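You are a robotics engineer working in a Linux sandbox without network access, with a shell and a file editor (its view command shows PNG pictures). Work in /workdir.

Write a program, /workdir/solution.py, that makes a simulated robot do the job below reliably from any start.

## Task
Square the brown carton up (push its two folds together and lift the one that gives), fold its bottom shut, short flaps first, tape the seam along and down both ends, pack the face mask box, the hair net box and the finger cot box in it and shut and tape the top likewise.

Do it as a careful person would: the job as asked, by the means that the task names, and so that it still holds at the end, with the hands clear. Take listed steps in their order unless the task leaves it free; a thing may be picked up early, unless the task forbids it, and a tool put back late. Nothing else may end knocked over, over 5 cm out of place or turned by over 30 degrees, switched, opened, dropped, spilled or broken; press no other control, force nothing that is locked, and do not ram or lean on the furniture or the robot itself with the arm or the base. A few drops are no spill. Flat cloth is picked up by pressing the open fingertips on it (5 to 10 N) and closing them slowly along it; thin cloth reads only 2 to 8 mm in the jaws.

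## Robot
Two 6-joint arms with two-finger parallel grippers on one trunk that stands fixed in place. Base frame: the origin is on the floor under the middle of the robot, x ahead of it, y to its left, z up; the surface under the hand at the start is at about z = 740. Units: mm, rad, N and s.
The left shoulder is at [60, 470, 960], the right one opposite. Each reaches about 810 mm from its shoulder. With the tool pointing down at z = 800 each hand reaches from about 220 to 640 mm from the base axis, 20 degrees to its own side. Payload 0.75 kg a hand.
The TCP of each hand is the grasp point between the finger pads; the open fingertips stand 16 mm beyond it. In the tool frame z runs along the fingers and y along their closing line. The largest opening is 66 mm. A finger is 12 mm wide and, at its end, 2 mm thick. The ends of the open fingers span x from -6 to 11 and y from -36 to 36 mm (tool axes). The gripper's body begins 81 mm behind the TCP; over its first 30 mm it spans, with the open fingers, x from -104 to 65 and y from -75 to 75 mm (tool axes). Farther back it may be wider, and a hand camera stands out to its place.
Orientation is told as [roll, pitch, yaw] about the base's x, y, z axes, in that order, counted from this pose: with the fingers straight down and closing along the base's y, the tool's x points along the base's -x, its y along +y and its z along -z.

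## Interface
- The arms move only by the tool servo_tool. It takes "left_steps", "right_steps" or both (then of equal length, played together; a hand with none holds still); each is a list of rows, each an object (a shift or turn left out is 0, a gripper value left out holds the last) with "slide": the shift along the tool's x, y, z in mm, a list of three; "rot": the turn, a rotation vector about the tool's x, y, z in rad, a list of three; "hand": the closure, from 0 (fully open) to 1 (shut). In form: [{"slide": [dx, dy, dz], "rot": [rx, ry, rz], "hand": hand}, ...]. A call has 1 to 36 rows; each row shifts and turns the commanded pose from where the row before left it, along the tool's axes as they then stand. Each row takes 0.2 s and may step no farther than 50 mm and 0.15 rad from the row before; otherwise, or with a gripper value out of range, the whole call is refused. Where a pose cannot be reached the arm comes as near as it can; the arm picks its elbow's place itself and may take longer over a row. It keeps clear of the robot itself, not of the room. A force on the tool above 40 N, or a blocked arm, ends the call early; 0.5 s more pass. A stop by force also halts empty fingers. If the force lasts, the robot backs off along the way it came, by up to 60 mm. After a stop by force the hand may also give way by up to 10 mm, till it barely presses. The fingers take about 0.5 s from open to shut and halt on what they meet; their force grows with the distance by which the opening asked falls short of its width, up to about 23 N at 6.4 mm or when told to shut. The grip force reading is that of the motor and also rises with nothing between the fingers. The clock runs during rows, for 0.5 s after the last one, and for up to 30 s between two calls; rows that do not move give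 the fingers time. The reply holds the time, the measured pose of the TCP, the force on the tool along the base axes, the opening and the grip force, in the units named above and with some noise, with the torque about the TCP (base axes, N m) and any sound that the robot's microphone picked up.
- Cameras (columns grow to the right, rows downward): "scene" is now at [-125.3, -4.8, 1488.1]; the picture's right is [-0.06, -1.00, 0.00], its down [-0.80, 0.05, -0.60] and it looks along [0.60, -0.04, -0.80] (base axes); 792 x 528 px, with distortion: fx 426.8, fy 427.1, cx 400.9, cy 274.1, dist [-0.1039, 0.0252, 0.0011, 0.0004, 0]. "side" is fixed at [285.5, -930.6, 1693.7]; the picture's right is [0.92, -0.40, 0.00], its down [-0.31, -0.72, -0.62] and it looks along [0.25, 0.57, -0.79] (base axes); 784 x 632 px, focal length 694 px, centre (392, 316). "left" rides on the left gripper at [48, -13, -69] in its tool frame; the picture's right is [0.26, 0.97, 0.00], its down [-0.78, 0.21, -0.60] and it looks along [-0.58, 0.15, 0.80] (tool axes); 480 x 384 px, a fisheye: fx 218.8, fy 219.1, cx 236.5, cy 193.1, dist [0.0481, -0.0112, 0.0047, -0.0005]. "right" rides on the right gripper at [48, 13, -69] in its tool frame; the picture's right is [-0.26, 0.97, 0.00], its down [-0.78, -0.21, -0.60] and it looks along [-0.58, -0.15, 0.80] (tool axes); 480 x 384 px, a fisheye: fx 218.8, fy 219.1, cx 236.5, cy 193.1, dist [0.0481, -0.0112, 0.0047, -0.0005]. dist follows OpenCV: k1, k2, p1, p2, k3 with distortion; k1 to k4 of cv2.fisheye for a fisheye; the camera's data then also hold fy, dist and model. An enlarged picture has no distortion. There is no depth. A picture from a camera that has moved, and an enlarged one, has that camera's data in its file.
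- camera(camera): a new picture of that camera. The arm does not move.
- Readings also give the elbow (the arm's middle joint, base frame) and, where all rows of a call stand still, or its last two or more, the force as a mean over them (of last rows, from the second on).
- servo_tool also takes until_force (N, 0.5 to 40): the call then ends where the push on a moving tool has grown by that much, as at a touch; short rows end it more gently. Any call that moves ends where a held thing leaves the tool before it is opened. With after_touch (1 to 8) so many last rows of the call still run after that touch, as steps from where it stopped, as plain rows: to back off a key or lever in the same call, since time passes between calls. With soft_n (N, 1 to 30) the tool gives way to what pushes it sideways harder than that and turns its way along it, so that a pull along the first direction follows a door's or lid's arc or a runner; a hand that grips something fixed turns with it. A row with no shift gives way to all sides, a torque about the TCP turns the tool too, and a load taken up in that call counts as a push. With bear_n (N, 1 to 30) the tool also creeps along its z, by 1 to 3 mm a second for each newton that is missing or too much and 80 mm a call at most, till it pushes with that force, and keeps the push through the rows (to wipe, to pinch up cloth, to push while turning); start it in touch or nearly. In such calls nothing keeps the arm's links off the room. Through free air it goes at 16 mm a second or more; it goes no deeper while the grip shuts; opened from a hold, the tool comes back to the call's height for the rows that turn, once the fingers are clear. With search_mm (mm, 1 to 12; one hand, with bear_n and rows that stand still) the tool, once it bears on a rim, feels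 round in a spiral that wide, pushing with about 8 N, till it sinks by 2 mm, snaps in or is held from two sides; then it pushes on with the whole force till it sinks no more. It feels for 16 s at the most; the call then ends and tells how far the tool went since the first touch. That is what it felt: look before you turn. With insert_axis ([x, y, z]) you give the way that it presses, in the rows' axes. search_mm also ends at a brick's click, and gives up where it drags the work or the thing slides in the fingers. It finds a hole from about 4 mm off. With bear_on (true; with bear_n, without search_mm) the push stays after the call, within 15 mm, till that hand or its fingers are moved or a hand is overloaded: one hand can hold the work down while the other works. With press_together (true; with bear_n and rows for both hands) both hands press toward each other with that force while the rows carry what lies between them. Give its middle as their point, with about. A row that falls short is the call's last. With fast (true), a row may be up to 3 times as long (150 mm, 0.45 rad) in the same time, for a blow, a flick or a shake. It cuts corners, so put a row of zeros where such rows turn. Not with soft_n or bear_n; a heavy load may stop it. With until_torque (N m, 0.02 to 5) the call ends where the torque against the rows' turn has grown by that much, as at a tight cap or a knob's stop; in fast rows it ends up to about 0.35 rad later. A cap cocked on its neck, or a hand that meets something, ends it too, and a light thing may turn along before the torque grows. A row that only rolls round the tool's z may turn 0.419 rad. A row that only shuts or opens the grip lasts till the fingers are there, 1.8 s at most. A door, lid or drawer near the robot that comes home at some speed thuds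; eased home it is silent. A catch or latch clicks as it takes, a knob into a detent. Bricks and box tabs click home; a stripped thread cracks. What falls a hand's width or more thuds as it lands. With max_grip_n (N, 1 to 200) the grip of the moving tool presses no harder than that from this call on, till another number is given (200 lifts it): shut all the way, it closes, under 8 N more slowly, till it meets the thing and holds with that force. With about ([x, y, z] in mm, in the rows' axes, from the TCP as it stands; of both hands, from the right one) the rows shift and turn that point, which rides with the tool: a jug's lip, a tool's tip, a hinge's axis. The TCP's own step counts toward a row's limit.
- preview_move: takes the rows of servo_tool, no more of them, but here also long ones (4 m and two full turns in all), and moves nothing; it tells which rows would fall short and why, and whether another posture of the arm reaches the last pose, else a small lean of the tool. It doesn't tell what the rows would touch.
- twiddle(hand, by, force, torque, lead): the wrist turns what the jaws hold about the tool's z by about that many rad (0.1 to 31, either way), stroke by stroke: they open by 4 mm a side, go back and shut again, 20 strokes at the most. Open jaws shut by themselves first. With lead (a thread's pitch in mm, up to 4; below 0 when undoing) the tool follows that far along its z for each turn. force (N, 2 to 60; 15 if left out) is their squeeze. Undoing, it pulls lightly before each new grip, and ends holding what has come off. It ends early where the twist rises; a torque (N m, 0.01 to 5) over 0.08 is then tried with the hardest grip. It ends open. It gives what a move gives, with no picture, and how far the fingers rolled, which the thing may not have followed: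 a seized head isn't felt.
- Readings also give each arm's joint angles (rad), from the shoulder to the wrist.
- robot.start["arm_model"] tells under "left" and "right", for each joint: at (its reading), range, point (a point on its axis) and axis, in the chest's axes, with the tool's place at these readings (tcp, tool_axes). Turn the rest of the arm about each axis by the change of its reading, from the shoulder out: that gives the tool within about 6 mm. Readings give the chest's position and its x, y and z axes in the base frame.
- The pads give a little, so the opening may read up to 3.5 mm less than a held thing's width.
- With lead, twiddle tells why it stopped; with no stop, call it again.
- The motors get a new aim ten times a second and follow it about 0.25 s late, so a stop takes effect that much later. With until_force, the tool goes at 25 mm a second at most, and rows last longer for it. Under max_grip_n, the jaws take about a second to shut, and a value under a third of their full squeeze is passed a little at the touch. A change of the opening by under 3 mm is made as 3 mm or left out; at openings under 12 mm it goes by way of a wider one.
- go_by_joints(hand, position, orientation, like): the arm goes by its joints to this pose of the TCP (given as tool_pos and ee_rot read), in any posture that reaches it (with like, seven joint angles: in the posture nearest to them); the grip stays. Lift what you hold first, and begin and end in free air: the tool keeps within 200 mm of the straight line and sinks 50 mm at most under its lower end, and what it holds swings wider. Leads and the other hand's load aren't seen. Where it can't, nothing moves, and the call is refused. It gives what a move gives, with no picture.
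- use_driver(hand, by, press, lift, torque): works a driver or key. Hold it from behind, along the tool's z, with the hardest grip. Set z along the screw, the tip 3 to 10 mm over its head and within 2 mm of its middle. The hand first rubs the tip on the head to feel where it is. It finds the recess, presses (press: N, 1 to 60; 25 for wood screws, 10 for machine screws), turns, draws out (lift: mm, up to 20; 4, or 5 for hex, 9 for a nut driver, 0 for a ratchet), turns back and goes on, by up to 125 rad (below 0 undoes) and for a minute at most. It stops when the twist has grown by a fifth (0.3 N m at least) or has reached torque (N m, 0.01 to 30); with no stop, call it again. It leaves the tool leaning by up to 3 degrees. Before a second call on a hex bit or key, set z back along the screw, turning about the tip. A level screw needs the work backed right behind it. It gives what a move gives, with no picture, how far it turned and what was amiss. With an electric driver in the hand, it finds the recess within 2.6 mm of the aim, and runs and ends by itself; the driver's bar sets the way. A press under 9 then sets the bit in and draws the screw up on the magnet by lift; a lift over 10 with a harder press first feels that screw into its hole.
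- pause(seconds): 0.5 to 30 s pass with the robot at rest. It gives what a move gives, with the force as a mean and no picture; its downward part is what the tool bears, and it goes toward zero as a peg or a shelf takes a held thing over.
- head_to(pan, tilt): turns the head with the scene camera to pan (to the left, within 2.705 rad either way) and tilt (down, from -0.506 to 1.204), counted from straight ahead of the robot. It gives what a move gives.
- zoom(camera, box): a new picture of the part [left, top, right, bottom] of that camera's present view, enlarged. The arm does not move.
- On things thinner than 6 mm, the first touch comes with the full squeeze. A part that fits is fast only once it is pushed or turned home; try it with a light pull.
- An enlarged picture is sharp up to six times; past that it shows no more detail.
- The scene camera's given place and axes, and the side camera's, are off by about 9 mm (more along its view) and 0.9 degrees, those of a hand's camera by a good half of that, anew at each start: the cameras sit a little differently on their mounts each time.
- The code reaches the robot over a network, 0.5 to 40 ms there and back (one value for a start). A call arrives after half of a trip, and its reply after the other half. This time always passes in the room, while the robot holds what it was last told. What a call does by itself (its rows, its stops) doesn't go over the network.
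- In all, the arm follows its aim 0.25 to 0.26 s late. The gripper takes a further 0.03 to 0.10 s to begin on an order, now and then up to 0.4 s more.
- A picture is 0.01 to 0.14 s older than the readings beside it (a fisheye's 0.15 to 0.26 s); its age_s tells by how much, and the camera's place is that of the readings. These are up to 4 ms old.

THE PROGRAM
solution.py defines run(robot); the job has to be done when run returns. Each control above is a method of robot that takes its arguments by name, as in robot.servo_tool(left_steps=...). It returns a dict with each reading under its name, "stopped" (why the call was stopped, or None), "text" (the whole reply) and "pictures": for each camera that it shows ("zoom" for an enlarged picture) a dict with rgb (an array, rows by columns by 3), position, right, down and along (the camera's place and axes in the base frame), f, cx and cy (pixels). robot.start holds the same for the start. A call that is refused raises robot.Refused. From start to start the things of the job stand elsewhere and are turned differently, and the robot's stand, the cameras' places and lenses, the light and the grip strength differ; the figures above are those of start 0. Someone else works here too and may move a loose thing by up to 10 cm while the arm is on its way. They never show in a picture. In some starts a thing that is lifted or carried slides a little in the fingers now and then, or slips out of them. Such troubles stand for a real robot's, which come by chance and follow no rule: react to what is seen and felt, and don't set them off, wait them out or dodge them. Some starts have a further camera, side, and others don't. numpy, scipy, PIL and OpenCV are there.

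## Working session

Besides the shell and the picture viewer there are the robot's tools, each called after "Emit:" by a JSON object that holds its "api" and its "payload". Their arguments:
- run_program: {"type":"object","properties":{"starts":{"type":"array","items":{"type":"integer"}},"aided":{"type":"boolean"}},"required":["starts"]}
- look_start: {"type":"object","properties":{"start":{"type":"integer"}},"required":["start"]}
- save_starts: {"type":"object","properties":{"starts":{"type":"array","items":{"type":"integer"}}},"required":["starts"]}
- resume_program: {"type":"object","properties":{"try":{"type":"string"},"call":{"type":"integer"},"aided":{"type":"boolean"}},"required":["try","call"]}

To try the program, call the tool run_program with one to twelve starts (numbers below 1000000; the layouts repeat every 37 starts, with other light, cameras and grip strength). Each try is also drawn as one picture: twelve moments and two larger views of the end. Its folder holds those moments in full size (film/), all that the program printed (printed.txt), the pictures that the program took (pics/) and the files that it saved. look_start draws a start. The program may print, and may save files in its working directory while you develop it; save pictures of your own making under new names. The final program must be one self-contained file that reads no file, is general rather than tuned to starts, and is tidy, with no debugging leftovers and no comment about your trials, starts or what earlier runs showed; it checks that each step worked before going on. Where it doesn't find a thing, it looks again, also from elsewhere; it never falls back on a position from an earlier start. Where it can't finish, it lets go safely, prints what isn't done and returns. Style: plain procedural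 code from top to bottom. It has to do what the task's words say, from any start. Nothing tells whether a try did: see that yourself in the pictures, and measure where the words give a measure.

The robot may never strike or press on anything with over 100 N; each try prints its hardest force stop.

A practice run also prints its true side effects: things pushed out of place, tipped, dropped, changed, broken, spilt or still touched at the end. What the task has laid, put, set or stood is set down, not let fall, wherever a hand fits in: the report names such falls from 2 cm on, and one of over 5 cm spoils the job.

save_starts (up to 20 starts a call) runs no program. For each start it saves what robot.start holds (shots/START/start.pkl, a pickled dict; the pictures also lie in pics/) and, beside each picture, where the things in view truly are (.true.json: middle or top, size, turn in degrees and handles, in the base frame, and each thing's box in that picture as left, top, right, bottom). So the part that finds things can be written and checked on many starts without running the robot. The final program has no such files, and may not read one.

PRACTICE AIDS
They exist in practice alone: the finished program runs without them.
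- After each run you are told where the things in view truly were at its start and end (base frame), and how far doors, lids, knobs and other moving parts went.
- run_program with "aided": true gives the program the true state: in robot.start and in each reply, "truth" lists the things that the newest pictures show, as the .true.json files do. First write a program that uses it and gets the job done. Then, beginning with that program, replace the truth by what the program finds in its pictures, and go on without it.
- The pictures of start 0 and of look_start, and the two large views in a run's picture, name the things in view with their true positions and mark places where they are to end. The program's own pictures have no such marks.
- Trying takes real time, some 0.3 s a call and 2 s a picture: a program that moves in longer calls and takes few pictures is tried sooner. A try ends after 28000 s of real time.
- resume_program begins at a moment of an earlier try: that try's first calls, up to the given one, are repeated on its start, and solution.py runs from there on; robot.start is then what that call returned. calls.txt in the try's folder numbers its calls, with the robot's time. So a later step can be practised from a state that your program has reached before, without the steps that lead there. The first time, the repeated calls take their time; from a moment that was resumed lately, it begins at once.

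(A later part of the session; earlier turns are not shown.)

Emit:
{"api": "run_program", "payload": {"starts": [0,11,3,20,12,10,5,17,19,21,1,35], "aided": true}}

```text
start 0: the program ran to its end; ended at 1497 s after 902 calls; force stops 0; side effects: carton front top is still touched; picture: runs/084_start0/film.png
truly, at the start (base frame, mm): face mask box middle [514.0, 204.0, 765.0], turned -106.0 degrees; brown carton inside top [358.0, -85.0, 828.0], turned -90.0 degrees; hair net box middle [429.0, 228.0, 763.0], turned -106.0 degrees; finger cot box middle [346.0, 251.0, 761.0], turned -106.0 degrees; brown carton left bottom flap middle [313.0, -50.0, 749.0], turned to 0.0 degrees (shut 90.0, open 0.0); brown carton front bottom flap middle [309.0, -85.0, 742.0], turned to 0.0 degrees (shut 90.0, open 0.0); brown carton left wall middle [403.0, -50.0, 749.0], turned to 2.0 degrees (shut 90.0, open 0.0); order tray middle [429.0, 228.0, 745.0], turned -106.0 degrees; brown carton back bottom flap middle [309.0, -255.0, 752.0], turned to 0.0 degrees (shut 90.0, open 0.0); brown carton back wall middle [403.0, -255.0, 752.0], turned to 178.0 degrees (shut 90.0, open 0.0); brown carton right bottom flap middle [313.0, -290.0, 745.0], turned to -0.0 degrees (shut 90.0, open 0.0); brown carton left top flap middle [493.0, -50.0, 749.0], turned to 0.0 degrees (shut 90.0, open 0.0); brown carton front top flap middle [497.0, -85.0, 742.0], turned to 0.0 degrees (shut 90.0, open 0.0); brown carton right wall middle [403.0, -290.0, 745.0], turned to 2.0 degrees (shut 90.0, open 0.0); brown carton back top flap middle [497.0, -255.0, 752.0], turned to 0.0 degrees (shut 90.0, open 0.0); brown carton right top flap middle [493.0, -290.0, 745.0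], turned to -0.0 degrees (shut 90.0, open 0.0)
truly, at the end (base frame, mm): brown carton middle [221.0, -154.0, 889.0], turned 97.0 degrees; face mask box middle [351.0, -192.0, 893.0], turned -69.0 degrees; brown carton inside top [305.0, -198.0, 866.0], turned 97.0 degrees; hair net box middle [365.0, -122.0, 818.0], turned 98.0 degrees; finger cot box middle [363.0, -154.0, 795.0], turned -80.0 degrees; brown carton left top flap middle [313.0, -145.0, 971.0], turned to 89.7 degrees (shut 90.0, open 0.0); brown carton front top flap middle [267.0, -109.0, 906.0], turned to 89.9 degrees (shut 90.0, open 0.0); brown carton left wall middle [313.0, -205.0, 992.0], turned to 87.8 degrees (shut 90.0, open 0.0); brown carton left bottom flap middle [307.0, -231.0, 934.0], turned to 89.7 degrees (shut 90.0, open 0.0); brown carton front bottom flap middle [261.0, -202.0, 866.0], turned to 89.9 degrees (shut 90.0, open 0.0); brown carton back top flap middle [354.0, -110.0, 895.0], turned to 89.5 degrees (shut 90.0, open 0.0); brown carton right top flap middle [308.0, -82.0, 827.0], turned to 89.7 degrees (shut 90.0, open 0.0); brown carton back bottom flap middle [348.0, -203.0, 854.0], turned to 89.9 degrees (shut 90.0, open 0.0); brown carton back wall middle [394.0, -158.0, 872.0], turned to 92.2 degrees (shut 90.0, open 0.0); brown carton right bottom flap middle [302.0, -168.0, 790.0], turned to 89.7 degrees (shut 90.0, open 0.0); brown carton right wall middle [302.0, -108.0, 769.0], turned to 87.8 degrees (shut 90.0, open 0.0)
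truly, parts that move: brown carton left bottom flap turns from 90 (shut) to 0 (open) degrees: 0 at the start, 0 to 101.6 on the way, 89.7 at the end; brown carton front bottom flap turns from 90 (shut) to 0 (open) degrees: 0 at the start, -1.5 to 90.3 on the way, 89.9 at the end; brown carton left wall turns from 90 (shut) to 0 (open) degrees: 2 at the start, 2 to 115.2 on the way, 87.8 at the end; brown carton back bottom flap turns from 90 (shut) to 0 (open) degrees: 0 at the start, -1.7 to 90.3 on the way, 89.9 at the end; brown carton back wall turns from 90 (shut) to 0 (open) degrees: 178 at the start, 64.8 to 178 on the way, 92.2 at the end; brown carton right bottom flap turns from 90 (shut) to 0 (open) degrees: -0 at the start, -0 to 114.9 on the way, 89.7 at the end; brown carton left top flap turns from 90 (shut) to 0 (open) degrees: 0 at the start, 0 to 97 on the way, 89.7 at the end; brown carton front top flap turns from 90 (shut) to 0 (open) degrees: 0 at the start, -0.8 to 90.3 on the way, 89.9 at the end
once more, because the hair net box was missed
once more, because the finger cot box was missed
once more, because the tape does not stick
once more, because the tape does not stick
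FAILED 902 the carton cannot be seen

start 11: the program ran to its end; ended at 1336 s after 807 calls; force stops 1, the hardest at 40 N; side effects: tape gun is still touched; picture: runs/084_start11/film.png
truly, at the start (base frame, mm): brown carton middle [353.0, -135.0, 742.0], turned -90.0 degrees; face mask box middle [528.0, 151.0, 765.0], turned -90.0 degrees; brown carton inside top [308.0, -135.0, 828.0], turned -90.0 degrees; hair net box middle [440.0, 151.0, 763.0], turned -90.0 degrees; finger cot box middle [354.0, 151.0, 761.0], turned -90.0 degrees; order tray middle [440.0, 151.0, 745.0], turned -90.0 degrees; brown carton back wall middle [353.0, -305.0, 752.0], turned to 178.0 degrees (shut 90.0, open 0.0); brown carton left wall middle [353.0, -100.0, 749.0], turned to 2.0 degrees (shut 90.0, open 0.0); brown carton back top flap middle [447.0, -305.0, 752.0], turned to 0.0 degrees (shut 90.0, open 0.0); brown carton back bottom flap middle [259.0, -305.0, 752.0], turned to 0.0 degrees (shut 90.0, open 0.0); brown carton right wall middle [353.0, -340.0, 745.0], turned to 2.0 degrees (shut 90.0, open 0.0); brown carton front top flap middle [447.0, -135.0, 742.0], turned to 0.0 degrees (shut 90.0, open 0.0); brown carton front bottom flap middle [259.0, -135.0, 742.0], turned to 0.0 degrees (shut 90.0, open 0.0); brown carton left top flap middle [443.0, -100.0, 749.0], turned to 0.0 degrees (shut 90.0, open 0.0); brown carton left bottom flap middle [263.0, -100.0, 749.0], turned to 0.0 degrees (shut 90.0, open 0.0); brown carton right top flap middle [443.0, -340.0, 745.0], turned to -0.0 degrees (shut 90.0, open 0.0)
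truly, at the end (base frame, mm): brown carton middle [373.0, -64.0, 915.0], turned -112.0 degrees; face mask box middle [377.0, -31.0, 795.0], turned -96.0 degrees; brown carton inside top [414.0, -81.0, 829.0], turned -112.0 degrees; hair net box middle [336.0, -127.0, 768.0], turned -112.0 degrees; finger cot box middle [368.0, -147.0, 766.0], turned 68.0 degrees; brown carton front top flap middle [325.0, -45.0, 872.0], turned to 89.8 degrees (shut 90.0, open 0.0); red tape gun middle [276.0, -219.0, 1116.0], turned 101.0 degrees; brown carton front bottom flap middle [420.0, -83.0, 872.0], turned to 89.9 degrees (shut 90.0, open 0.0); brown carton left top flap middle [357.0, 23.0, 830.0], turned to 89.7 degrees (shut 90.0, open 0.0); brown carton right top flap middle [299.0, -123.0, 827.0], turned to 89.7 degrees (shut 90.0, open 0.0); brown carton back top flap middle [323.0, -52.0, 785.0], turned to 89.9 degrees (shut 90.0, open 0.0); brown carton left bottom flap middle [444.0, -11.0, 830.0], turned to 89.7 degrees (shut 90.0, open 0.0); brown carton left wall middle [416.0, 46.0, 828.0], turned to 87.7 degrees (shut 90.0, open 0.0); brown carton right bottom flap middle [386.0, -158.0, 827.0], turned to 89.7 degrees (shut 90.0, open 0.0); brown carton right wall middle [327.0, -180.0, 828.0], turned to 87.7 degrees (shut 90.0, open 0.0); brown carton back bottom flap middle [417.0, -89.0, 785.0], turned to 89.9 degrees (shut 90.0, open 0.0)
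truly, parts that move: brown carton back wall turns from 90 (shut) to 0 (open) degrees: 178 at the start, 64.2 to 178 on the way, 92.3 at the end; brown carton left wall turns from 90 (shut) to 0 (open) degrees: 2 at the start, 2 to 115.8 on the way, 87.7 at the end; brown carton back top flap turns from 90 (shut) to 0 (open) degrees: 0 at the start, -0.8 to 90.3 on the way, 89.9 at the end; brown carton back bottom flap turns from 90 (shut) to 0 (open) degrees: 0 at the start, -1.1 to 90.3 on the way, 89.9 at the end; brown carton right wall turns from 90 (shut) to 0 (open) degrees: 2 at the start, 2 to 115.8 on the way, 87.7 at the end; brown carton front top flap turns from 90 (shut) to 0 (open) degrees: 0 at the start, -0.8 to 90.3 on the way, 89.8 at the end; brown carton front bottom flap turns from 90 (shut) to 0 (open) degrees: 0 at the start, -1.3 to 90.3 on the way, 89.9 at the end; brown carton left top flap turns from 90 (shut) to 0 (open) degrees: 0 at the start, -1.2 to 92.5 on the way, 89.7 at the end
once more, because the face mask box was missed
once more, because the hair net box was missed
once more, because the tape does not stick
once more, because the tape does not lie along the seam and down both ends
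FAILED 807 a move was stopped: stopped in row 21 (left hand): the force on the tool passed its limit at 40 N (the readings are from after the stop); the commanded pose is now the measured one

start 3: the program ran to its end; ended at 651 s after 381 calls; force stops 0; side effects: none; picture: runs/084_start3/film.png
truly, at the start (base frame, mm): brown carton middle [261.0, -124.0, 742.0], turned -85.0 degrees; face mask box middle [300.0, 184.0, 765.0], turned 109.0 degrees; brown carton inside top [216.0, -128.0, 828.0], turned -85.0 degrees; hair net box middle [384.0, 213.0, 763.0], turned 109.0 degrees; finger cot box middle [465.0, 241.0, 761.0], turned 109.0 degrees; brown carton left top flap middle [347.0, -82.0, 749.0], turned to 0.0 degrees (shut 90.0, open 0.0); brown carton front top flap middle [354.0, -117.0, 742.0], turned to 0.0 degrees (shut 90.0, open 0.0); brown carton left wall middle [258.0, -89.0, 749.0], turned to 2.0 degrees (shut 90.0, open 0.0); brown carton back top flap middle [368.0, -286.0, 752.0], turned to 0.0 degrees (shut 90.0, open 0.0); brown carton back wall middle [274.0, -294.0, 752.0], turned to 178.0 degrees (shut 90.0, open 0.0); brown carton left bottom flap middle [168.0, -97.0, 749.0], turned to 0.0 degrees (shut 90.0, open 0.0); brown carton front bottom flap middle [167.0, -132.0, 742.0], turned to 0.0 degrees (shut 90.0, open 0.0); brown carton back bottom flap middle [180.0, -301.0, 752.0], turned to 0.0 degrees (shut 90.0, open 0.0); order tray middle [384.0, 213.0, 745.0], turned 109.0 degrees; red tape gun middle [320.0, -487.0, 769.0], turned 25.0 degrees
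truly, at the end (base frame, mm): brown carton middle [402.0, 1042.0, 52.0], turned 47.0 degrees; face mask box middle [301.0, 184.0, 765.0], turned 109.0 degrees; hair net box middle [384.0, 213.0, 763.0], turned 109.0 degrees; finger cot box middle [471.0, 277.0, 761.0], turned 131.0 degrees; teal t-shirt middle [764.0, -157.0, 788.0], its own corners (two of the hem, then the upper outer ends) [[670.0, -166.0, 749.0], [774.0, -138.0, 746.0], [683.0, -286.0, 756.0], [695.0, -98.0, 745.0]], the middle of its top edge [874.0, -190.0, 749.0], 12% lying open; laundry tub middle [772.0, -180.0, 782.0], turned -90.0 degrees
truly, parts that move: brown carton left top flap turns from 90 (shut) to 0 (open) degrees: 0 at the start, 0 to 0 on the way, 0 at the end; brown carton front top flap turns from 90 (shut) to 0 (open) degrees: 0 at the start, -0.6 to 2 on the way, 1 at the end; brown carton left wall turns from 90 (shut) to 0 (open) degrees: 2 at the start, 2 to 115.3 on the way, 87.7 at the end; brown carton back top flap turns from 90 (shut) to 0 (open) degrees: 0 at the start, -0.6 to 1.5 on the way, -0.4 at the end; brown carton back wall turns from 90 (shut) to 0 (open) degrees: 178 at the start, 64.7 to 178 on the way, 92.3 at the end; brown carton left bottom flap turns from 90 (shut) to 0 (open) degrees: 0 at the start, 0 to 96.9 on the way, 89.8 at the end; brown carton front bottom flap turns from 90 (shut) to 0 (open) degrees: 0 at the start, -1.2 to 90.3 on the way, 90.1 at the end; brown carton back bottom flap turns from 90 (shut) to 0 (open) degrees: 0 at the start, -1 to 90.3 on the way, 90.1 at the end
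once more, because the carton cannot be seen
once more, because the carton cannot be seen
FAILED 381 the carton cannot be seen

start 20: the program ran to its end; ended at 918 s after 530 calls; force stops 0; side effects: box masks was dropped, not set down; face mask box was let fall 19 cm into its place; picture: runs/084_start20/film.png
truly, at the start (base frame, mm): brown carton middle [353.0, -135.0, 742.0], turned -90.0 degrees; face mask box middle [383.0, 160.0, 765.0], turned 96.0 degrees; brown carton inside top [308.0, -135.0, 828.0], turned -90.0 degrees; hair net box middle [471.0, 169.0, 763.0], turned 96.0 degrees; finger cot box middle [557.0, 178.0, 761.0], turned 96.0 degrees; brown carton back wall middle [353.0, -305.0, 752.0], turned to 178.0 degrees (shut 90.0, open 0.0); brown carton left wall middle [353.0, -100.0, 749.0], turned to 2.0 degrees (shut 90.0, open 0.0); brown carton back top flap middle [447.0, -305.0, 752.0], turned to 0.0 degrees (shut 90.0, open 0.0); brown carton back bottom flap middle [259.0, -305.0, 752.0], turned to 0.0 degrees (shut 90.0, open 0.0); brown carton front top flap middle [447.0, -135.0, 742.0], turned to 0.0 degrees (shut 90.0, open 0.0); brown carton front bottom flap middle [259.0, -135.0, 742.0], turned to 0.0 degrees (shut 90.0, open 0.0); brown carton left top flap middle [443.0, -100.0, 749.0], turned to 0.0 degrees (shut 90.0, open 0.0); brown carton left bottom flap middle [263.0, -100.0, 749.0], turned to 0.0 degrees (shut 90.0, open 0.0); order tray middle [471.0, 169.0, 745.0], turned 96.0 degrees; red tape gun middle [373.0, -550.0, 769.0], turned 0.0 degrees
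truly, at the end (base frame, mm): brown carton middle [438.0, -163.0, 792.0], turned -68.0 degrees; face mask box middle [335.0, -215.0, 768.0], turned 73.0 degrees; brown carton inside top [358.0, -196.0, 748.0], turned -68.0 degrees; hair net box middle [471.0, 169.0, 763.0], turned 96.0 degrees; finger cot box middle [557.0, 178.0, 761.0], turned 96.0 degrees; brown carton left top flap middle [313.0, -86.0, 882.0], turned to -0.2 degrees (shut 90.0, open 0.0); brown carton left wall middle [313.0, -86.0, 792.0], turned to 87.7 degrees (shut 90.0, open 0.0); brown carton back top flap middle [281.0, -235.0, 886.0], turned to 0.5 degrees (shut 90.0, open 0.0); brown carton front top flap middle [442.0, -161.0, 886.0], turned to -6.0 degrees (shut 90.0, open 0.0); brown carton left bottom flap middle [331.0, -126.0, 746.0], turned to 89.8 degrees (shut 90.0, open 0.0); brown carton back wall middle [280.0, -235.0, 792.0], turned to 92.3 degrees (shut 90.0, open 0.0); brown carton right top flap middle [406.0, -312.0, 882.0], turned to 0.0 degrees (shut 90.0, open 0.0); brown carton back bottom flap middle [320.0, -219.0, 742.0], turned to 90.1 degrees (shut 90.0, open 0.0); brown carton front bottom flap middle [398.0, -179.0, 742.0], turned to 90.1 degrees (shut 90.0, open 0.0); order tray middle [471.0, 169.0, 745.0], turned 96.0 degrees; brown carton right bottom flap middle [388.0, -272.0, 746.0], turned to 89.9 degrees (shut 90.0, open 0.0)
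truly, parts that move: brown carton back wall turns from 90 (shut) to 0 (open) degrees: 178 at the start, 64.3 to 178 on the way, 92.3 at the end; brown carton left wall turns from 90 (shut) to 0 (open) degrees: 2 at the start, 2 to 115.7 on the way, 87.7 at the end; brown carton back top flap turns from 90 (shut) to 0 (open) degrees: 0 at the start, -0.4 to 3.2 on the way, 0.5 at the end; brown carton back bottom flap turns from 90 (shut) to 0 (open) degrees: 0 at the start, -1.3 to 90.3 on the way, 90.1 at the end; brown carton front top flap turns from 90 (shut) to 0 (open) degrees: 0 at the start, -18.9 to 3.1 on the way, -6 at the end; brown carton front bottom flap turns from 90 (shut) to 0 (open) degrees: 0 at the start, -1.4 to 90.3 on the way, 90.1 at the end; brown carton left top flap turns from 90 (shut) to 0 (open) degrees: 0 at the start, -0.2 to 0 on the way, -0.2 at the end; brown carton left bottom flap turns from 90 (shut) to 0 (open) degrees: 0 at the start, 0 to 99.6 on the way, 89.8 at the end
once more, because the face mask box was missed
once more, because a move was stopped: stopped in row 1 (right hand): the held thing left the tool; the commanded pose is now the measured one
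once more, because the face mask box is not seen in the carton
once more, because the face mask box cannot be seen
FAILED 530 the face mask box cannot be seen

start 12: the program ran to its end; ended at 638 s after 386 calls; force stops 0; side effects: none; picture: runs/084_start12/film.png
truly, at the start (base frame, mm): face mask box middle [462.0, 65.0, 765.0], turned 110.0 degrees; brown carton inside top [506.0, -188.0, 828.0], turned -103.0 degrees; hair net box middle [544.0, 95.0, 763.0], turned 110.0 degrees; finger cot box middle [625.0, 125.0, 761.0], turned 110.0 degrees; brown carton front bottom flap middle [458.0, -177.0, 742.0], turned to 0.0 degrees (shut 90.0, open 0.0); brown carton left bottom flap middle [469.0, -144.0, 749.0], turned to 0.0 degrees (shut 90.0, open 0.0); brown carton back bottom flap middle [421.0, -343.0, 752.0], turned to 0.0 degrees (shut 90.0, open 0.0); brown carton right bottom flap middle [417.0, -378.0, 745.0], turned to -0.0 degrees (shut 90.0, open 0.0); brown carton left wall middle [557.0, -163.0, 749.0], turned to 2.0 degrees (shut 90.0, open 0.0); brown carton back wall middle [512.0, -363.0, 752.0], turned to 178.0 degrees (shut 90.0, open 0.0); brown carton right wall middle [505.0, -398.0, 745.0], turned to 2.0 degrees (shut 90.0, open 0.0); brown carton left top flap middle [645.0, -183.0, 749.0], turned to 0.0 degrees (shut 90.0, open 0.0); brown carton front top flap middle [641.0, -218.0, 742.0], turned to 0.0 degrees (shut 90.0, open 0.0); brown carton back top flap middle [604.0, -384.0, 752.0], turned to 0.0 degrees (shut 90.0, open 0.0); order tray middle [544.0, 95.0, 745.0], turned 110.0 degrees
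truly, at the end (base frame, mm): brown carton middle [455.0, 700.0, 52.0], turned 27.0 degrees; face mask box middle [499.0, 99.0, 765.0], turned 127.0 degrees; hair net box middle [551.0, 124.0, 763.0], turned 124.0 degrees; finger cot box middle [625.0, 125.0, 761.0], turned 110.0 degrees; order tray middle [544.0, 95.0, 745.0], turned 110.0 degrees
truly, parts that move: brown carton front bottom flap turns from 90 (shut) to 0 (open) degrees: 0 at the start, -1.9 to 90.3 on the way, 90.1 at the end; brown carton left bottom flap turns from 90 (shut) to 0 (open) degrees: 0 at the start, 0 to 105.4 on the way, 89.8 at the end; brown carton back bottom flap turns from 90 (shut) to 0 (open) degrees: 0 at the start, -1.9 to 90.3 on the way, 90.1 at the end; brown carton right bottom flap turns from 90 (shut) to 0 (open) degrees: -0 at the start, -0 to 111.2 on the way, 89.8 at the end; brown carton left wall turns from 90 (shut) to 0 (open) degrees: 2 at the start, 2 to 116.9 on the way, 87.7 at the end; brown carton back wall turns from 90 (shut) to 0 (open) degrees: 178 at the start, 63.1 to 178 on the way, 92.3 at the end; brown carton right wall turns from 90 (shut) to 0 (open) degrees: 2 at the start, 2 to 116.9 on the way, 87.7 at the end; brown carton left top flap turns from 90 (shut) to 0 (open) degrees: 0 at the start, 0 to 1.8 on the way, 1.4 at the end
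once more, because the carton cannot be seen
once more, because the carton cannot be seen
FAILED 386 the carton cannot be seen

start 10: the program ran to its end; ended at 134 s after 78 calls; force stops 0; side effects: none; picture: runs/084_start10/film.png
truly, at the start (base frame, mm): brown carton middle [424.0, -278.0, 742.0], turned -39.0 degrees; face mask box middle [378.0, 15.0, 765.0], turned 95.0 degrees; brown carton inside top [396.0, -313.0, 828.0], turned -39.0 degrees; hair net box middle [465.0, 22.0, 763.0], turned 95.0 degrees; finger cot box middle [551.0, 29.0, 761.0], turned 95.0 degrees; brown carton back bottom flap middle [496.0, -459.0, 752.0], turned to 0.0 degrees (shut 90.0, open 0.0); brown carton front bottom flap middle [364.0, -351.0, 742.0], turned to 0.0 degrees (shut 90.0, open 0.0); brown carton left bottom flap middle [340.0, -326.0, 749.0], turned to 0.0 degrees (shut 90.0, open 0.0); brown carton back wall middle [555.0, -386.0, 752.0], turned to 178.0 degrees (shut 90.0, open 0.0); red tape gun middle [448.0, -650.0, 769.0], turned 9.0 degrees; brown carton left wall middle [397.0, -256.0, 749.0], turned to 2.0 degrees (shut 90.0, open 0.0); brown carton back top flap middle [615.0, -314.0, 752.0], turned to 0.0 degrees (shut 90.0, open 0.0); brown carton front top flap middle [483.0, -206.0, 742.0], turned to 0.0 degrees (shut 90.0, open 0.0); brown carton left top flap middle [454.0, -187.0, 749.0], turned to 0.0 degrees (shut 90.0, open 0.0)
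truly, at the end (base frame, mm): brown carton middle [308.0, -291.0, 742.0], turned -13.0 degrees; face mask box middle [378.0, 15.0, 765.0], turned 95.0 degrees; brown carton inside top [298.0, -335.0, 828.0], turned -13.0 degrees; hair net box middle [465.0, 22.0, 763.0], turned 95.0 degrees; finger cot box middle [551.0, 29.0, 761.0], turned 95.0 degrees; brown carton back wall middle [474.0, -330.0, 752.0], turned to 178.0 degrees (shut 90.0, open 0.0); brown carton left wall middle [274.0, -283.0, 749.0], turned to 2.0 degrees (shut 90.0, open 0.0); brown carton left top flap middle [294.0, -196.0, 749.0], turned to 0.0 degrees (shut 90.0, open 0.0); brown carton back bottom flap middle [453.0, -421.0, 752.0], turned to 0.0 degrees (shut 90.0, open 0.0); brown carton back top flap middle [495.0, -238.0, 752.0], turned to 0.0 degrees (shut 90.0, open 0.0); brown carton left bottom flap middle [254.0, -371.0, 749.0], turned to 0.0 degrees (shut 90.0, open 0.0); brown carton front top flap middle [329.0, -200.0, 742.0], turned to 0.0 degrees (shut 90.0, open 0.0); brown carton front bottom flap middle [287.0, -383.0, 742.0], turned to 0.0 degrees (shut 90.0, open 0.0); red tape gun middle [448.0, -650.0, 769.0], turned 9.0 degrees; order tray middle [465.0, 22.0, 745.0], turned 95.0 degrees; teal t-shirt middle [914.0, -307.0, 788.0], its own corners (two of the hem, then the upper outer ends) [[820.0, -316.0, 749.0], [924.0, -288.0, 746.0], [833.0, -436.0, 756.0], [845.0, -248.0, 745.0]], the middle of its top edge [1024.0, -340.0, 749.0], 12% lying open
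truly, parts that move: brown carton back bottom flap turns from 90 (shut) to 0 (open) degrees: 0 at the start, 0 to 0 on the way, 0 at the end; brown carton front bottom flap turns from 90 (shut) to 0 (open) degrees: 0 at the start, 0 to 0 on the way, 0 at the end; brown carton left bottom flap turns from 90 (shut) to 0 (open) degrees: 0 at the start, 0 to 0 on the way, 0 at the end; brown carton back wall turns from 90 (shut) to 0 (open) degrees: 178 at the start, 178 to 178 on the way, 178 at the end; brown carton left wall turns from 90 (shut) to 0 (open) degrees: 2 at the start, 2 to 2 on the way, 2 at the end; brown carton back top flap turns from 90 (shut) to 0 (open) degrees: 0 at the start, 0 to 0 on the way, 0 at the end; brown carton front top flap turns from 90 (shut) to 0 (open) degrees: 0 at the start, 0 to 0 on the way, 0 at the end; brown carton left top flap turns from 90 (shut) to 0 (open) degrees: 0 at the start, 0 to 0 on the way, 0 at the end
FAILED 78 the left hand cannot reach [ 213. -256.  773.] [ 1.36  1.19  0.74  0.    0.27 -0.  ] [ 1.3632864   1.22843656  0.74384167  0.          0.20938333 -0.        ]

start 5: the program ran to its end; ended at 303 s after 140 calls; force stops 0; side effects: none; picture: runs/084_start5/film.png
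truly, at the start (base frame, mm): face mask box middle [392.0, 54.0, 765.0], turned 93.0 degrees; brown carton inside top [469.0, -238.0, 828.0], turned -108.0 degrees; hair net box middle [480.0, 58.0, 763.0], turned 93.0 degrees; finger cot box middle [566.0, 62.0, 761.0], turned 93.0 degrees; brown carton back bottom flap middle [369.0, -384.0, 752.0], turned to 0.0 degrees (shut 90.0, open 0.0); brown carton front bottom flap middle [422.0, -223.0, 742.0], turned to 0.0 degrees (shut 90.0, open 0.0); brown carton left bottom flap middle [436.0, -191.0, 749.0], turned to 0.0 degrees (shut 90.0, open 0.0); brown carton right bottom flap middle [362.0, -419.0, 745.0], turned to -0.0 degrees (shut 90.0, open 0.0); brown carton back wall middle [459.0, -413.0, 752.0], turned to 178.0 degrees (shut 90.0, open 0.0); brown carton left wall middle [522.0, -218.0, 749.0], turned to 2.0 degrees (shut 90.0, open 0.0); brown carton back top flap middle [548.0, -442.0, 752.0], turned to 0.0 degrees (shut 90.0, open 0.0); brown carton front top flap middle [600.0, -281.0, 742.0], turned to 0.0 degrees (shut 90.0, open 0.0); order tray middle [480.0, 58.0, 745.0], turned 93.0 degrees; brown carton left top flap middle [607.0, -246.0, 749.0], turned to 0.0 degrees (shut 90.0, open 0.0)
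truly, at the end (base frame, mm): brown carton middle [511.0, -252.0, 742.0], turned -108.0 degrees; face mask box middle [392.0, 54.0, 765.0], turned 93.0 degrees; brown carton inside top [469.0, -238.0, 828.0], turned -108.0 degrees; hair net box middle [480.0, 58.0, 763.0], turned 93.0 degrees; finger cot box middle [566.0, 62.0, 761.0], turned 93.0 degrees; brown carton left bottom flap middle [436.0, -191.0, 749.0], turned to 0.0 degrees (shut 90.0, open 0.0); brown carton front bottom flap middle [422.0, -223.0, 742.0], turned to 0.0 degrees (shut 90.0, open 0.0); brown carton back bottom flap middle [369.0, -384.0, 752.0], turned to 0.0 degrees (shut 90.0, open 0.0); brown carton left wall middle [522.0, -218.0, 749.0], turned to 2.0 degrees (shut 90.0, open 0.0); brown carton right bottom flap middle [362.0, -419.0, 745.0], turned to -0.0 degrees (shut 90.0, open 0.0); brown carton back wall middle [459.0, -413.0, 752.0], turned to 178.0 degrees (shut 90.0, open 0.0); red tape gun middle [449.0, -687.0, 769.0], turned -1.0 degrees; order tray middle [480.0, 58.0, 745.0], turned 93.0 degrees; brown carton left top flap middle [607.0, -246.0, 749.0], turned to 0.0 degrees (shut 90.0, open 0.0); brown carton front top flap middle [600.0, -281.0, 742.0], turned to 0.0 degrees (shut 90.0, open 0.0); brown carton back top flap middle [548.0, -442.0, 752.0], turned to 0.0 degrees (shut 90.0, open 0.0)
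truly, parts that move: brown carton back bottom flap turns from 90 (shut) to 0 (open) degrees: 0 at the start, 0 to 0 on the way, 0 at the end; brown carton front bottom flap turns from 90 (shut) to 0 (open) degrees: 0 at the start, 0 to 0 on the way, 0 at the end; brown carton left bottom flap turns from 90 (shut) to 0 (open) degrees: 0 at the start, 0 to 0 on the way, 0 at the end; brown carton right bottom flap turns from 90 (shut) to 0 (open) degrees: -0 at the start, -0 to -0 on the way, -0 at the end; brown carton back wall turns from 90 (shut) to 0 (open) degrees: 178 at the start, 178 to 178 on the way, 178 at the end; brown carton left wall turns from 90 (shut) to 0 (open) degrees: 2 at the start, 2 to 2 on the way, 2 at the end; brown carton back top flap turns from 90 (shut) to 0 (open) degrees: 0 at the start, 0 to 0 on the way, 0 at the end; brown carton front top flap turns from 90 (shut) to 0 (open) degrees: 0 at the start, 0 to 0 on the way, 0 at the end
FAILED 140 the cameras cannot be calibrated

start 17: the program ran to its end; ended at 740 s after 411 calls; force stops 0; side effects: none; picture: runs/084_start17/film.png
truly, at the start (base frame, mm): brown carton middle [389.0, -265.0, 742.0], turned -75.0 degrees; face mask box middle [463.0, -45.0, 765.0], turned -177.0 degrees; brown carton inside top [346.0, -277.0, 828.0], turned -75.0 degrees; hair net box middle [458.0, 43.0, 763.0], turned -177.0 degrees; finger cot box middle [453.0, 129.0, 761.0], turned -177.0 degrees; order tray middle [458.0, 43.0, 745.0], turned -177.0 degrees; brown carton front bottom flap middle [298.0, -290.0, 742.0], turned to 0.0 degrees (shut 90.0, open 0.0); brown carton back bottom flap middle [343.0, -454.0, 752.0], turned to 0.0 degrees (shut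 90.0, open 0.0); brown carton left bottom flap middle [293.0, -255.0, 749.0], turned to 0.0 degrees (shut 90.0, open 0.0); brown carton back wall middle [434.0, -429.0, 752.0], turned to 178.0 degrees (shut 90.0, open 0.0); brown carton left wall middle [379.0, -231.0, 749.0], turned to 2.0 degrees (shut 90.0, open 0.0); brown carton front top flap middle [479.0, -240.0, 742.0], turned to 0.0 degrees (shut 90.0, open 0.0); brown carton back top flap middle [524.0, -404.0, 752.0], turned to 0.0 degrees (shut 90.0, open 0.0); brown carton left top flap middle [466.0, -207.0, 749.0], turned to 0.0 degrees (shut 90.0, open 0.0); red tape gun middle [418.0, -667.0, 769.0], turned 20.0 degrees
truly, at the end (base frame, mm): brown carton middle [483.0, -200.0, 742.0], turned -85.0 degrees; face mask box middle [471.0, -24.0, 765.0], turned -175.0 degrees; brown carton inside top [438.0, -205.0, 828.0], turned -85.0 degrees; hair net box middle [463.0, 63.0, 763.0], turned -175.0 degrees; finger cot box middle [456.0, 149.0, 761.0], turned -175.0 degrees; brown carton left bottom flap middle [390.0, -174.0, 749.0], turned to -0.0 degrees (shut 90.0, open 0.0); brown carton front bottom flap middle [389.0, -209.0, 742.0], turned to 0.0 degrees (shut 90.0, open 0.0); red tape gun middle [418.0, -667.0, 769.0], turned 20.0 degrees; brown carton right bottom flap middle [412.0, -413.0, 745.0], turned to 0.1 degrees (shut 90.0, open 0.0); brown carton left wall middle [479.0, -165.0, 749.0], turned to 2.0 degrees (shut 90.0, open 0.0); brown carton back bottom flap middle [405.0, -378.0, 752.0], turned to 0.0 degrees (shut 90.0, open 0.0); brown carton back wall middle [498.0, -370.0, 752.0], turned to 178.0 degrees (shut 90.0, open 0.0); order tray middle [464.0, 64.0, 745.0],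 turned -175.0 degrees; brown carton left top flap middle [569.0, -157.0, 749.0], turned to 0.0 degrees (shut 90.0, open 0.0); brown carton front top flap middle [576.0, -192.0, 742.0], turned to 0.0 degrees (shut 90.0, open 0.0)
truly, parts that move: brown carton front bottom flap turns from 90 (shut) to 0 (open) degrees: 0 at the start, 0 to 0 on the way, 0 at the end; brown carton back bottom flap turns from 90 (shut) to 0 (open) degrees: 0 at the start, 0 to 0 on the way, 0 at the end; brown carton left bottom flap turns from 90 (shut) to 0 (open) degrees: 0 at the start, 0 to 0 on the way, -0 at the end; brown carton back wall turns from 90 (shut) to 0 (open) degrees: 178 at the start, 178 to 178 on the way, 178 at the end; brown carton left wall turns from 90 (shut) to 0 (open) degrees: 2 at the start, 2 to 2 on the way, 2 at the end; brown carton front top flap turns from 90 (shut) to 0 (open) degrees: 0 at the start, 0 to 0 on the way, 0 at the end; brown carton back top flap turns from 90 (shut) to 0 (open) degrees: 0 at the start, 0 to 0 on the way, 0 at the end; brown carton left top flap turns from 90 (shut) to 0 (open) degrees: 0 at the start, 0 to 0 on the way, 0 at the end
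once more, because the left hand cannot reach [459. -96. 800.]
once more, because the left hand cannot reach [456. -98. 800.]
once more, because the left hand cannot reach [457. -97. 800.]
FAILED 411 the left hand cannot reach [457. -97. 800.]

start 19: the program ran to its end; ended at 22 s after 12 calls; force stops 0; side effects: none; picture: runs/084_start19/film.png
truly, at the start (base frame, mm): face mask box middle [640.0, 147.0, 765.0], turned -57.0 degrees; brown carton inside top [446.0, -188.0, 828.0], turned -99.0 degrees; hair net box middle [566.0, 99.0, 763.0], turned -57.0 degrees; finger cot box middle [494.0, 53.0, 761.0], turned -57.0 degrees; brown carton back bottom flap middle [369.0, -348.0, 752.0], turned to 0.0 degrees (shut 90.0, open 0.0); brown carton front bottom flap middle [397.0, -180.0, 742.0], turned to 0.0 degrees (shut 90.0, open 0.0); brown carton left bottom flap middle [407.0, -146.0, 749.0], turned to 0.0 degrees (shut 90.0, open 0.0); brown carton right bottom flap middle [367.0, -383.0, 745.0], turned to -0.0 degrees (shut 90.0, open 0.0); brown carton back wall middle [462.0, -363.0, 752.0], turned to 178.0 degrees (shut 90.0, open 0.0); brown carton left wall middle [495.0, -161.0, 749.0], turned to 2.0 degrees (shut 90.0, open 0.0); brown carton right wall middle [456.0, -398.0, 745.0], turned to 2.0 degrees (shut 90.0, open 0.0); order tray middle [566.0, 99.0, 745.0], turned -57.0 degrees; brown carton back top flap middle [554.0, -379.0, 752.0], turned to 0.0 degrees (shut 90.0, open 0.0); brown carton front top flap middle [582.0, -211.0, 742.0], turned to 0.0 degrees (shut 90.0, open 0.0); brown carton left top flap middle [584.0, -176.0, 749.0], turned to 0.0 degrees (shut 90.0, open 0.0); brown carton right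 top flap middle [545.0, -413.0, 745.0], turned to -0.0 degrees (shut 90.0, open 0.0)
truly, at the end (base frame, mm): brown carton middle [490.0, -196.0, 742.0], turned -99.0 degrees; face mask box middle [640.0, 147.0, 765.0], turned -57.0 degrees; brown carton inside top [446.0, -188.0, 828.0], turned -99.0 degrees; hair net box middle [566.0, 99.0, 763.0], turned -57.0 degrees; finger cot box middle [494.0, 53.0, 761.0], turned -57.0 degrees; brown carton left wall middle [495.0, -161.0, 749.0], turned to 2.0 degrees (shut 90.0, open 0.0); brown carton front top flap middle [582.0, -211.0, 742.0], turned to 0.0 degrees (shut 90.0, open 0.0); brown carton left top flap middle [584.0, -176.0, 749.0], turned to 0.0 degrees (shut 90.0, open 0.0); brown carton left bottom flap middle [407.0, -146.0, 749.0], turned to 0.0 degrees (shut 90.0, open 0.0); brown carton front bottom flap middle [397.0, -180.0, 742.0], turned to 0.0 degrees (shut 90.0, open 0.0); brown carton back wall middle [462.0, -363.0, 752.0], turned to 178.0 degrees (shut 90.0, open 0.0); brown carton back top flap middle [554.0, -379.0, 752.0], turned to 0.0 degrees (shut 90.0, open 0.0); brown carton right wall middle [456.0, -398.0, 745.0], turned to 2.0 degrees (shut 90.0, open 0.0); brown carton right top flap middle [545.0, -413.0, 745.0], turned to -0.0 degrees (shut 90.0, open 0.0); brown carton back bottom flap middle [369.0, -348.0, 752.0], turned to 0.0 degrees (shut 90.0, open 0.0); brown carton right bottom flap middle [367.0, -383.0, 745.0], turned to -0.0 degrees (shut 90.0, open 0.0)
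truly, parts that move: brown carton back bottom flap turns from 90 (shut) to 0 (open) degrees: 0 at the start, 0 to 0 on the way, 0 at the end; brown carton front bottom flap turns from 90 (shut) to 0 (open) degrees: 0 at the start, 0 to 0 on the way, 0 at the end; brown carton left bottom flap turns from 90 (shut) to 0 (open) degrees: 0 at the start, 0 to 0 on the way, 0 at the end; brown carton right bottom flap turns from 90 (shut) to 0 (open) degrees: -0 at the start, -0 to -0 on the way, -0 at the end; brown carton back wall turns from 90 (shut) to 0 (open) degrees: 178 at the start, 178 to 178 on the way, 178 at the end; brown carton left wall turns from 90 (shut) to 0 (open) degrees: 2 at the start, 2 to 2 on the way, 2 at the end; brown carton right wall turns from 90 (shut) to 0 (open) degrees: 2 at the start, 2 to 2 on the way, 2 at the end; brown carton back top flap turns from 90 (shut) to 0 (open) degrees: 0 at the start, 0 to 0 on the way, 0 at the end
FAILED 12 the carton cannot be seen

start 21: the program ran to its end; ended at 602 s after 357 calls; force stops 0; side effects: none; picture: runs/084_start21/film.png
truly, at the start (base frame, mm): face mask box middle [477.0, 184.0, 765.0], turned 86.0 degrees; brown carton inside top [410.0, -53.0, 828.0], turned -97.0 degrees; hair net box middle [564.0, 178.0, 763.0], turned 86.0 degrees; finger cot box middle [650.0, 173.0, 761.0], turned 86.0 degrees; brown carton left bottom flap middle [369.0, -12.0, 749.0], turned to 0.0 degrees (shut 90.0, open 0.0); brown carton front bottom flap middle [361.0, -46.0, 742.0], turned to 0.0 degrees (shut 90.0, open 0.0); brown carton left wall middle [458.0, -23.0, 749.0], turned to 2.0 degrees (shut 90.0, open 0.0); brown carton back bottom flap middle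 [339.0, -215.0, 752.0], turned to 0.0 degrees (shut 90.0, open 0.0); order tray middle [564.0, 178.0, 745.0], turned 86.0 degrees; brown carton right bottom flap middle [339.0, -250.0, 745.0], turned to -0.0 degrees (shut 90.0, open 0.0); brown carton back wall middle [432.0, -227.0, 752.0], turned to 178.0 degrees (shut 90.0, open 0.0); brown carton left top flap middle [547.0, -35.0, 749.0], turned to 0.0 degrees (shut 90.0, open 0.0); brown carton right wall middle [428.0, -262.0, 745.0], turned to 2.0 degrees (shut 90.0, open 0.0); brown carton front top flap middle [547.0, -70.0, 742.0], turned to 0.0 degrees (shut 90.0, open 0.0); brown carton back top flap middle [525.0, -239.0, 752.0], turned to 0.0 degrees (shut 90.0, open 0.0); brown carton right top flap middle [517.0, -273.0, 745.0], turned to -0.0 degrees (shut 90.0, open 0.0)
truly, at the end (base frame, mm): face mask box middle [519.0, 200.0, 765.0], turned 114.0 degrees; hair net box middle [584.0, 192.0, 763.0], turned 105.0 degrees; finger cot box middle [650.0, 173.0, 761.0], turned 86.0 degrees; red tape gun middle [413.0, -588.0, 769.0], turned 0.0 degrees
truly, parts that move: brown carton left bottom flap turns from 90 (shut) to 0 (open) degrees: 0 at the start, 0 to 98.7 on the way, 89.9 at the end; brown carton front bottom flap turns from 90 (shut) to 0 (open) degrees: 0 at the start, -1.5 to 90.3 on the way, 90.2 at the end; brown carton left wall turns from 90 (shut) to 0 (open) degrees: 2 at the start, 2 to 116.2 on the way, 87.7 at the end; brown carton back bottom flap turns from 90 (shut) to 0 (open) degrees: 0 at the start, -1.4 to 90.3 on the way, 90.2 at the end; brown carton right bottom flap turns from 90 (shut) to 0 (open) degrees: -0 at the start, -0 to 113.6 on the way, 89.9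 at the end; brown carton back wall turns from 90 (shut) to 0 (open) degrees: 178 at the start, 63.8 to 178 on the way, 92.3 at the end; brown carton left top flap turns from 90 (shut) to 0 (open) degrees: 0 at the start, 0 to 0 on the way, -0 at the end; brown carton right wall turns from 90 (shut) to 0 (open) degrees: 2 at the start, 2 to 116.2 on the way, 87.7 at the end
once more, because a move was refused: it found no way there; nothing moved
once more, because the carton cannot be seen
FAILED 356 the carton cannot be seen

start 1: the program ran to its end; ended at 1621 s after 986 calls; force stops 0; side effects: carton front top is still touched; tape gun is still touched; picture: runs/084_start1/film.png
truly, at the start (base frame, mm): brown carton middle [382.0, -240.0, 742.0], turned -41.0 degrees; face mask box middle [482.0, 40.0, 765.0], turned -126.0 degrees; brown carton inside top [352.0, -273.0, 828.0], turned -41.0 degrees; hair net box middle [411.0, 92.0, 763.0], turned -126.0 degrees; finger cot box middle [342.0, 143.0, 761.0], turned -126.0 degrees; brown carton front bottom flap middle [320.0, -310.0, 742.0], turned to 0.0 degrees (shut 90.0, open 0.0); brown carton left bottom flap middle [296.0, -284.0, 749.0], turned to 0.0 degrees (shut 90.0, open 0.0); brown carton left wall middle [355.0, -216.0, 749.0], turned to 2.0 degrees (shut 90.0, open 0.0); brown carton back bottom flap middle [448.0, -422.0, 752.0], turned to 0.0 degrees (shut 90.0, open 0.0); order tray middle [411.0, 92.0, 745.0], turned -126.0 degrees; brown carton back wall middle [510.0, -352.0, 752.0], turned to 178.0 degrees (shut 90.0, open 0.0); brown carton right bottom flap middle [477.0, -442.0, 745.0], turned to -0.0 degrees (shut 90.0, open 0.0); brown carton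 left top flap middle [415.0, -149.0, 749.0], turned to 0.0 degrees (shut 90.0, open 0.0); brown carton front top flap middle [444.0, -169.0, 742.0], turned to 0.0 degrees (shut 90.0, open 0.0); brown carton back top flap middle [571.0, -281.0, 752.0], turned to 0.0 degrees (shut 90.0, open 0.0); red tape gun middle [376.0, -584.0, 769.0], turned -19.0 degrees
truly, at the end (base frame, mm): brown carton middle [448.0, -176.0, 792.0], turned -80.0 degrees; face mask box middle [357.0, -141.0, 768.0], turned -80.0 degrees; brown carton inside top [363.0, -190.0, 748.0], turned -80.0 degrees; hair net box middle [359.0, -139.0, 808.0], turned -81.0 degrees; finger cot box middle [377.0, -261.0, 764.0], turned 99.0 degrees; brown carton left top flap middle [352.0, -116.0, 839.0], turned to 89.7 degrees (shut 90.0, open 0.0); brown carton front top flap middle [406.0, -183.0, 843.0], turned to 90.0 degrees (shut 90.0, open 0.0); brown carton left wall middle [343.0, -74.0, 792.0], turned to 87.7 degrees (shut 90.0, open 0.0); red tape gun middle [472.0, -471.0, 849.0], turned 102.0 degrees; brown carton left bottom flap middle [352.0, -116.0, 745.0], turned to 89.7 degrees (shut 90.0, open 0.0); brown carton front bottom flap middle [406.0, -183.0, 742.0], turned to 90.0 degrees (shut 90.0, open 0.0); brown carton back top flap middle [321.0, -204.0, 843.0], turned to 89.5 degrees (shut 90.0, open 0.0); brown carton right top flap middle [375.0, -271.0, 839.0], turned to 89.7 degrees (shut 90.0, open 0.0); brown carton back bottom flap middle [321.0, -204.0, 742.0], turned to 90.0 degrees (shut 90.0, open 0.0); brown carton back wall middle [278.0, -211.0, 792.0], turned to 92.3 degrees (shut 90.0, open 0.0); order tray middle [418.0, 100.0, 745.0], turned -122.0 degrees
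truly, parts that move: brown carton front bottom flap turns from 90 (shut) to 0 (open) degrees: 0 at the start, -1.5 to 90.3 on the way, 90 at the end; brown carton left bottom flap turns from 90 (shut) to 0 (open) degrees: 0 at the start, 0 to 98.8 on the way, 89.7 at the end; brown carton left wall turns from 90 (shut) to 0 (open) degrees: 2 at the start, 2 to 116.4 on the way, 87.7 at the end; brown carton back bottom flap turns from 90 (shut) to 0 (open) degrees: 0 at the start, -2.4 to 90.3 on the way, 90 at the end; brown carton back wall turns from 90 (shut) to 0 (open) degrees: 178 at the start, 63.6 to 178 on the way, 92.3 at the end; brown carton right bottom flap turns from 90 (shut) to 0 (open) degrees: -0 at the start, -0 to 112.5 on the way, 89.7 at the end; brown carton left top flap turns from 90 (shut) to 0 (open) degrees: 0 at the start, 0 to 91.8 on the way, 89.7 at the end; brown carton front top flap turns from 90 (shut) to 0 (open) degrees: 0 at the start, -3.1 to 90.3 on the way, 90 at the end
once more, because the hair net box was missed
once more, because the finger cot box was missed
once more, because the tape does not stick
once more, because the tape does not stick
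FAILED 986 the tape does not stick

start 35: the program ran to its end; ended at 644 s after 377 calls; force stops 0; side effects: none; picture: runs/084_start35/film.png
truly, at the start (base frame, mm): brown carton middle [331.0, -70.0, 742.0], turned -72.0 degrees; face mask box middle [287.0, 335.0, 765.0], turned 1.0 degrees; brown carton inside top [288.0, -83.0, 828.0], turned -72.0 degrees; hair net box middle [288.0, 247.0, 763.0], turned 1.0 degrees; finger cot box middle [289.0, 161.0, 761.0], turned 1.0 degrees; order tray middle [288.0, 247.0, 745.0], turned 1.0 degrees; brown carton left bottom flap middle [234.0, -63.0, 749.0], turned to 0.0 degrees (shut 90.0, open 0.0); brown carton left wall middle [320.0, -36.0, 749.0], turned to 2.0 degrees (shut 90.0, open 0.0); brown carton front bottom flap middle [241.0, -98.0, 742.0], turned to 0.0 degrees (shut 90.0, open 0.0); brown carton left top flap middle [406.0, -9.0, 749.0], turned to 0.0 degrees (shut 90.0, open 0.0); brown carton front top flap middle [420.0, -41.0, 742.0], turned to 0.0 degrees (shut 90.0, open 0.0); brown carton back bottom flap middle [293.0, -260.0, 752.0], turned to 0.0 degrees (shut 90.0, open 0.0); brown carton back wall middle [382.0, -232.0, 752.0], turned to 178.0 degrees (shut 90.0, open 0.0); brown carton back top flap middle [472.0, -203.0, 752.0], turned to 0.0 degrees (shut 90.0, open 0.0)
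truly, at the end (base frame, mm): brown carton middle [322.0, -32.0, 742.0], turned -121.0 degrees; face mask box middle [287.0, 335.0, 765.0], turned 1.0 degrees; brown carton inside top [284.0, -9.0, 828.0], turned -121.0 degrees; hair net box middle [288.0, 247.0, 763.0], turned 1.0 degrees; finger cot box middle [289.0, 161.0, 761.0], turned 1.0 degrees; brown carton back bottom flap middle [275.0, -11.0, 872.0], turned to 90.1 degrees (shut 90.0, open 0.0); brown carton back wall middle [319.0, -37.0, 915.0], turned to 92.0 degrees (shut 90.0, open 0.0); brown carton right top flap middle [334.0, -184.0, 828.0], turned to 1.1 degrees (shut 90.0, open 0.0); brown carton left bottom flap middle [321.0, 57.0, 827.0], turned to 89.8 degrees (shut 90.0, open 0.0); brown carton right bottom flap middle [239.0, -77.0, 830.0], turned to 89.8 degrees (shut 90.0, open 0.0); brown carton right wall middle [257.0, -138.0, 829.0], turned to 88.0 degrees (shut 90.0, open 0.0); brown carton front bottom flap middle [278.0, -6.0, 785.0], turned to 90.1 degrees (shut 90.0, open 0.0); brown carton left wall middle [383.0, 70.0, 829.0], turned to 88.0 degrees (shut 90.0, open 0.0); brown carton back top flap middle [399.0, -86.0, 915.0], turned to 1.0 degrees (shut 90.0, open 0.0); order tray middle [288.0, 247.0, 745.0], turned 1.0 degrees; red tape gun middle [337.0, -554.0, 789.0], turned -19.0 degrees
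truly, parts that move: brown carton left bottom flap turns from 90 (shut) to 0 (open) degrees: 0 at the start, 0 to 100.1 on the way, 89.8 at the end; brown carton left wall turns from 90 (shut) to 0 (open) degrees: 2 at the start, 2 to 114.8 on the way, 88 at the end; brown carton front bottom flap turns from 90 (shut) to 0 (open) degrees: 0 at the start, -1.5 to 90.3 on the way, 90.1 at the end; brown carton left top flap turns from 90 (shut) to 0 (open) degrees: 0 at the start, 0 to 1.2 on the way, 1.2 at the end; brown carton front top flap turns from 90 (shut) to 0 (open) degrees: 0 at the start, -0.7 to 2.4 on the way, 1.1 at the end; brown carton back bottom flap turns from 90 (shut) to 0 (open) degrees: 0 at the start, -0.8 to 90.3 on the way, 90.1 at the end; brown carton back wall turns from 90 (shut) to 0 (open) degrees: 178 at the start, 65.2 to 178 on the way, 92 at the end; brown carton back top flap turns from 90 (shut) to 0 (open) degrees: 0 at the start, -0.6 to 2.9 on the way, 1 at the end
once more, because the tape does not lie along the seam and down both ends
once more, because a move was stopped: stopped in row 11 (right hand): the held thing left the tool; the commanded pose is now the measured one
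FAILED 377 the tape gun cannot be seen
```

```bash
cd /workdir; cp -r dev /tmp/dev_084; for s in 3 12 21; do echo "== $s"; grep -n -A12 'MARK 5' runs/084_start$s/notes.txt | cut -c1-190; done
```

```text
== 3
== 12
== 21
```

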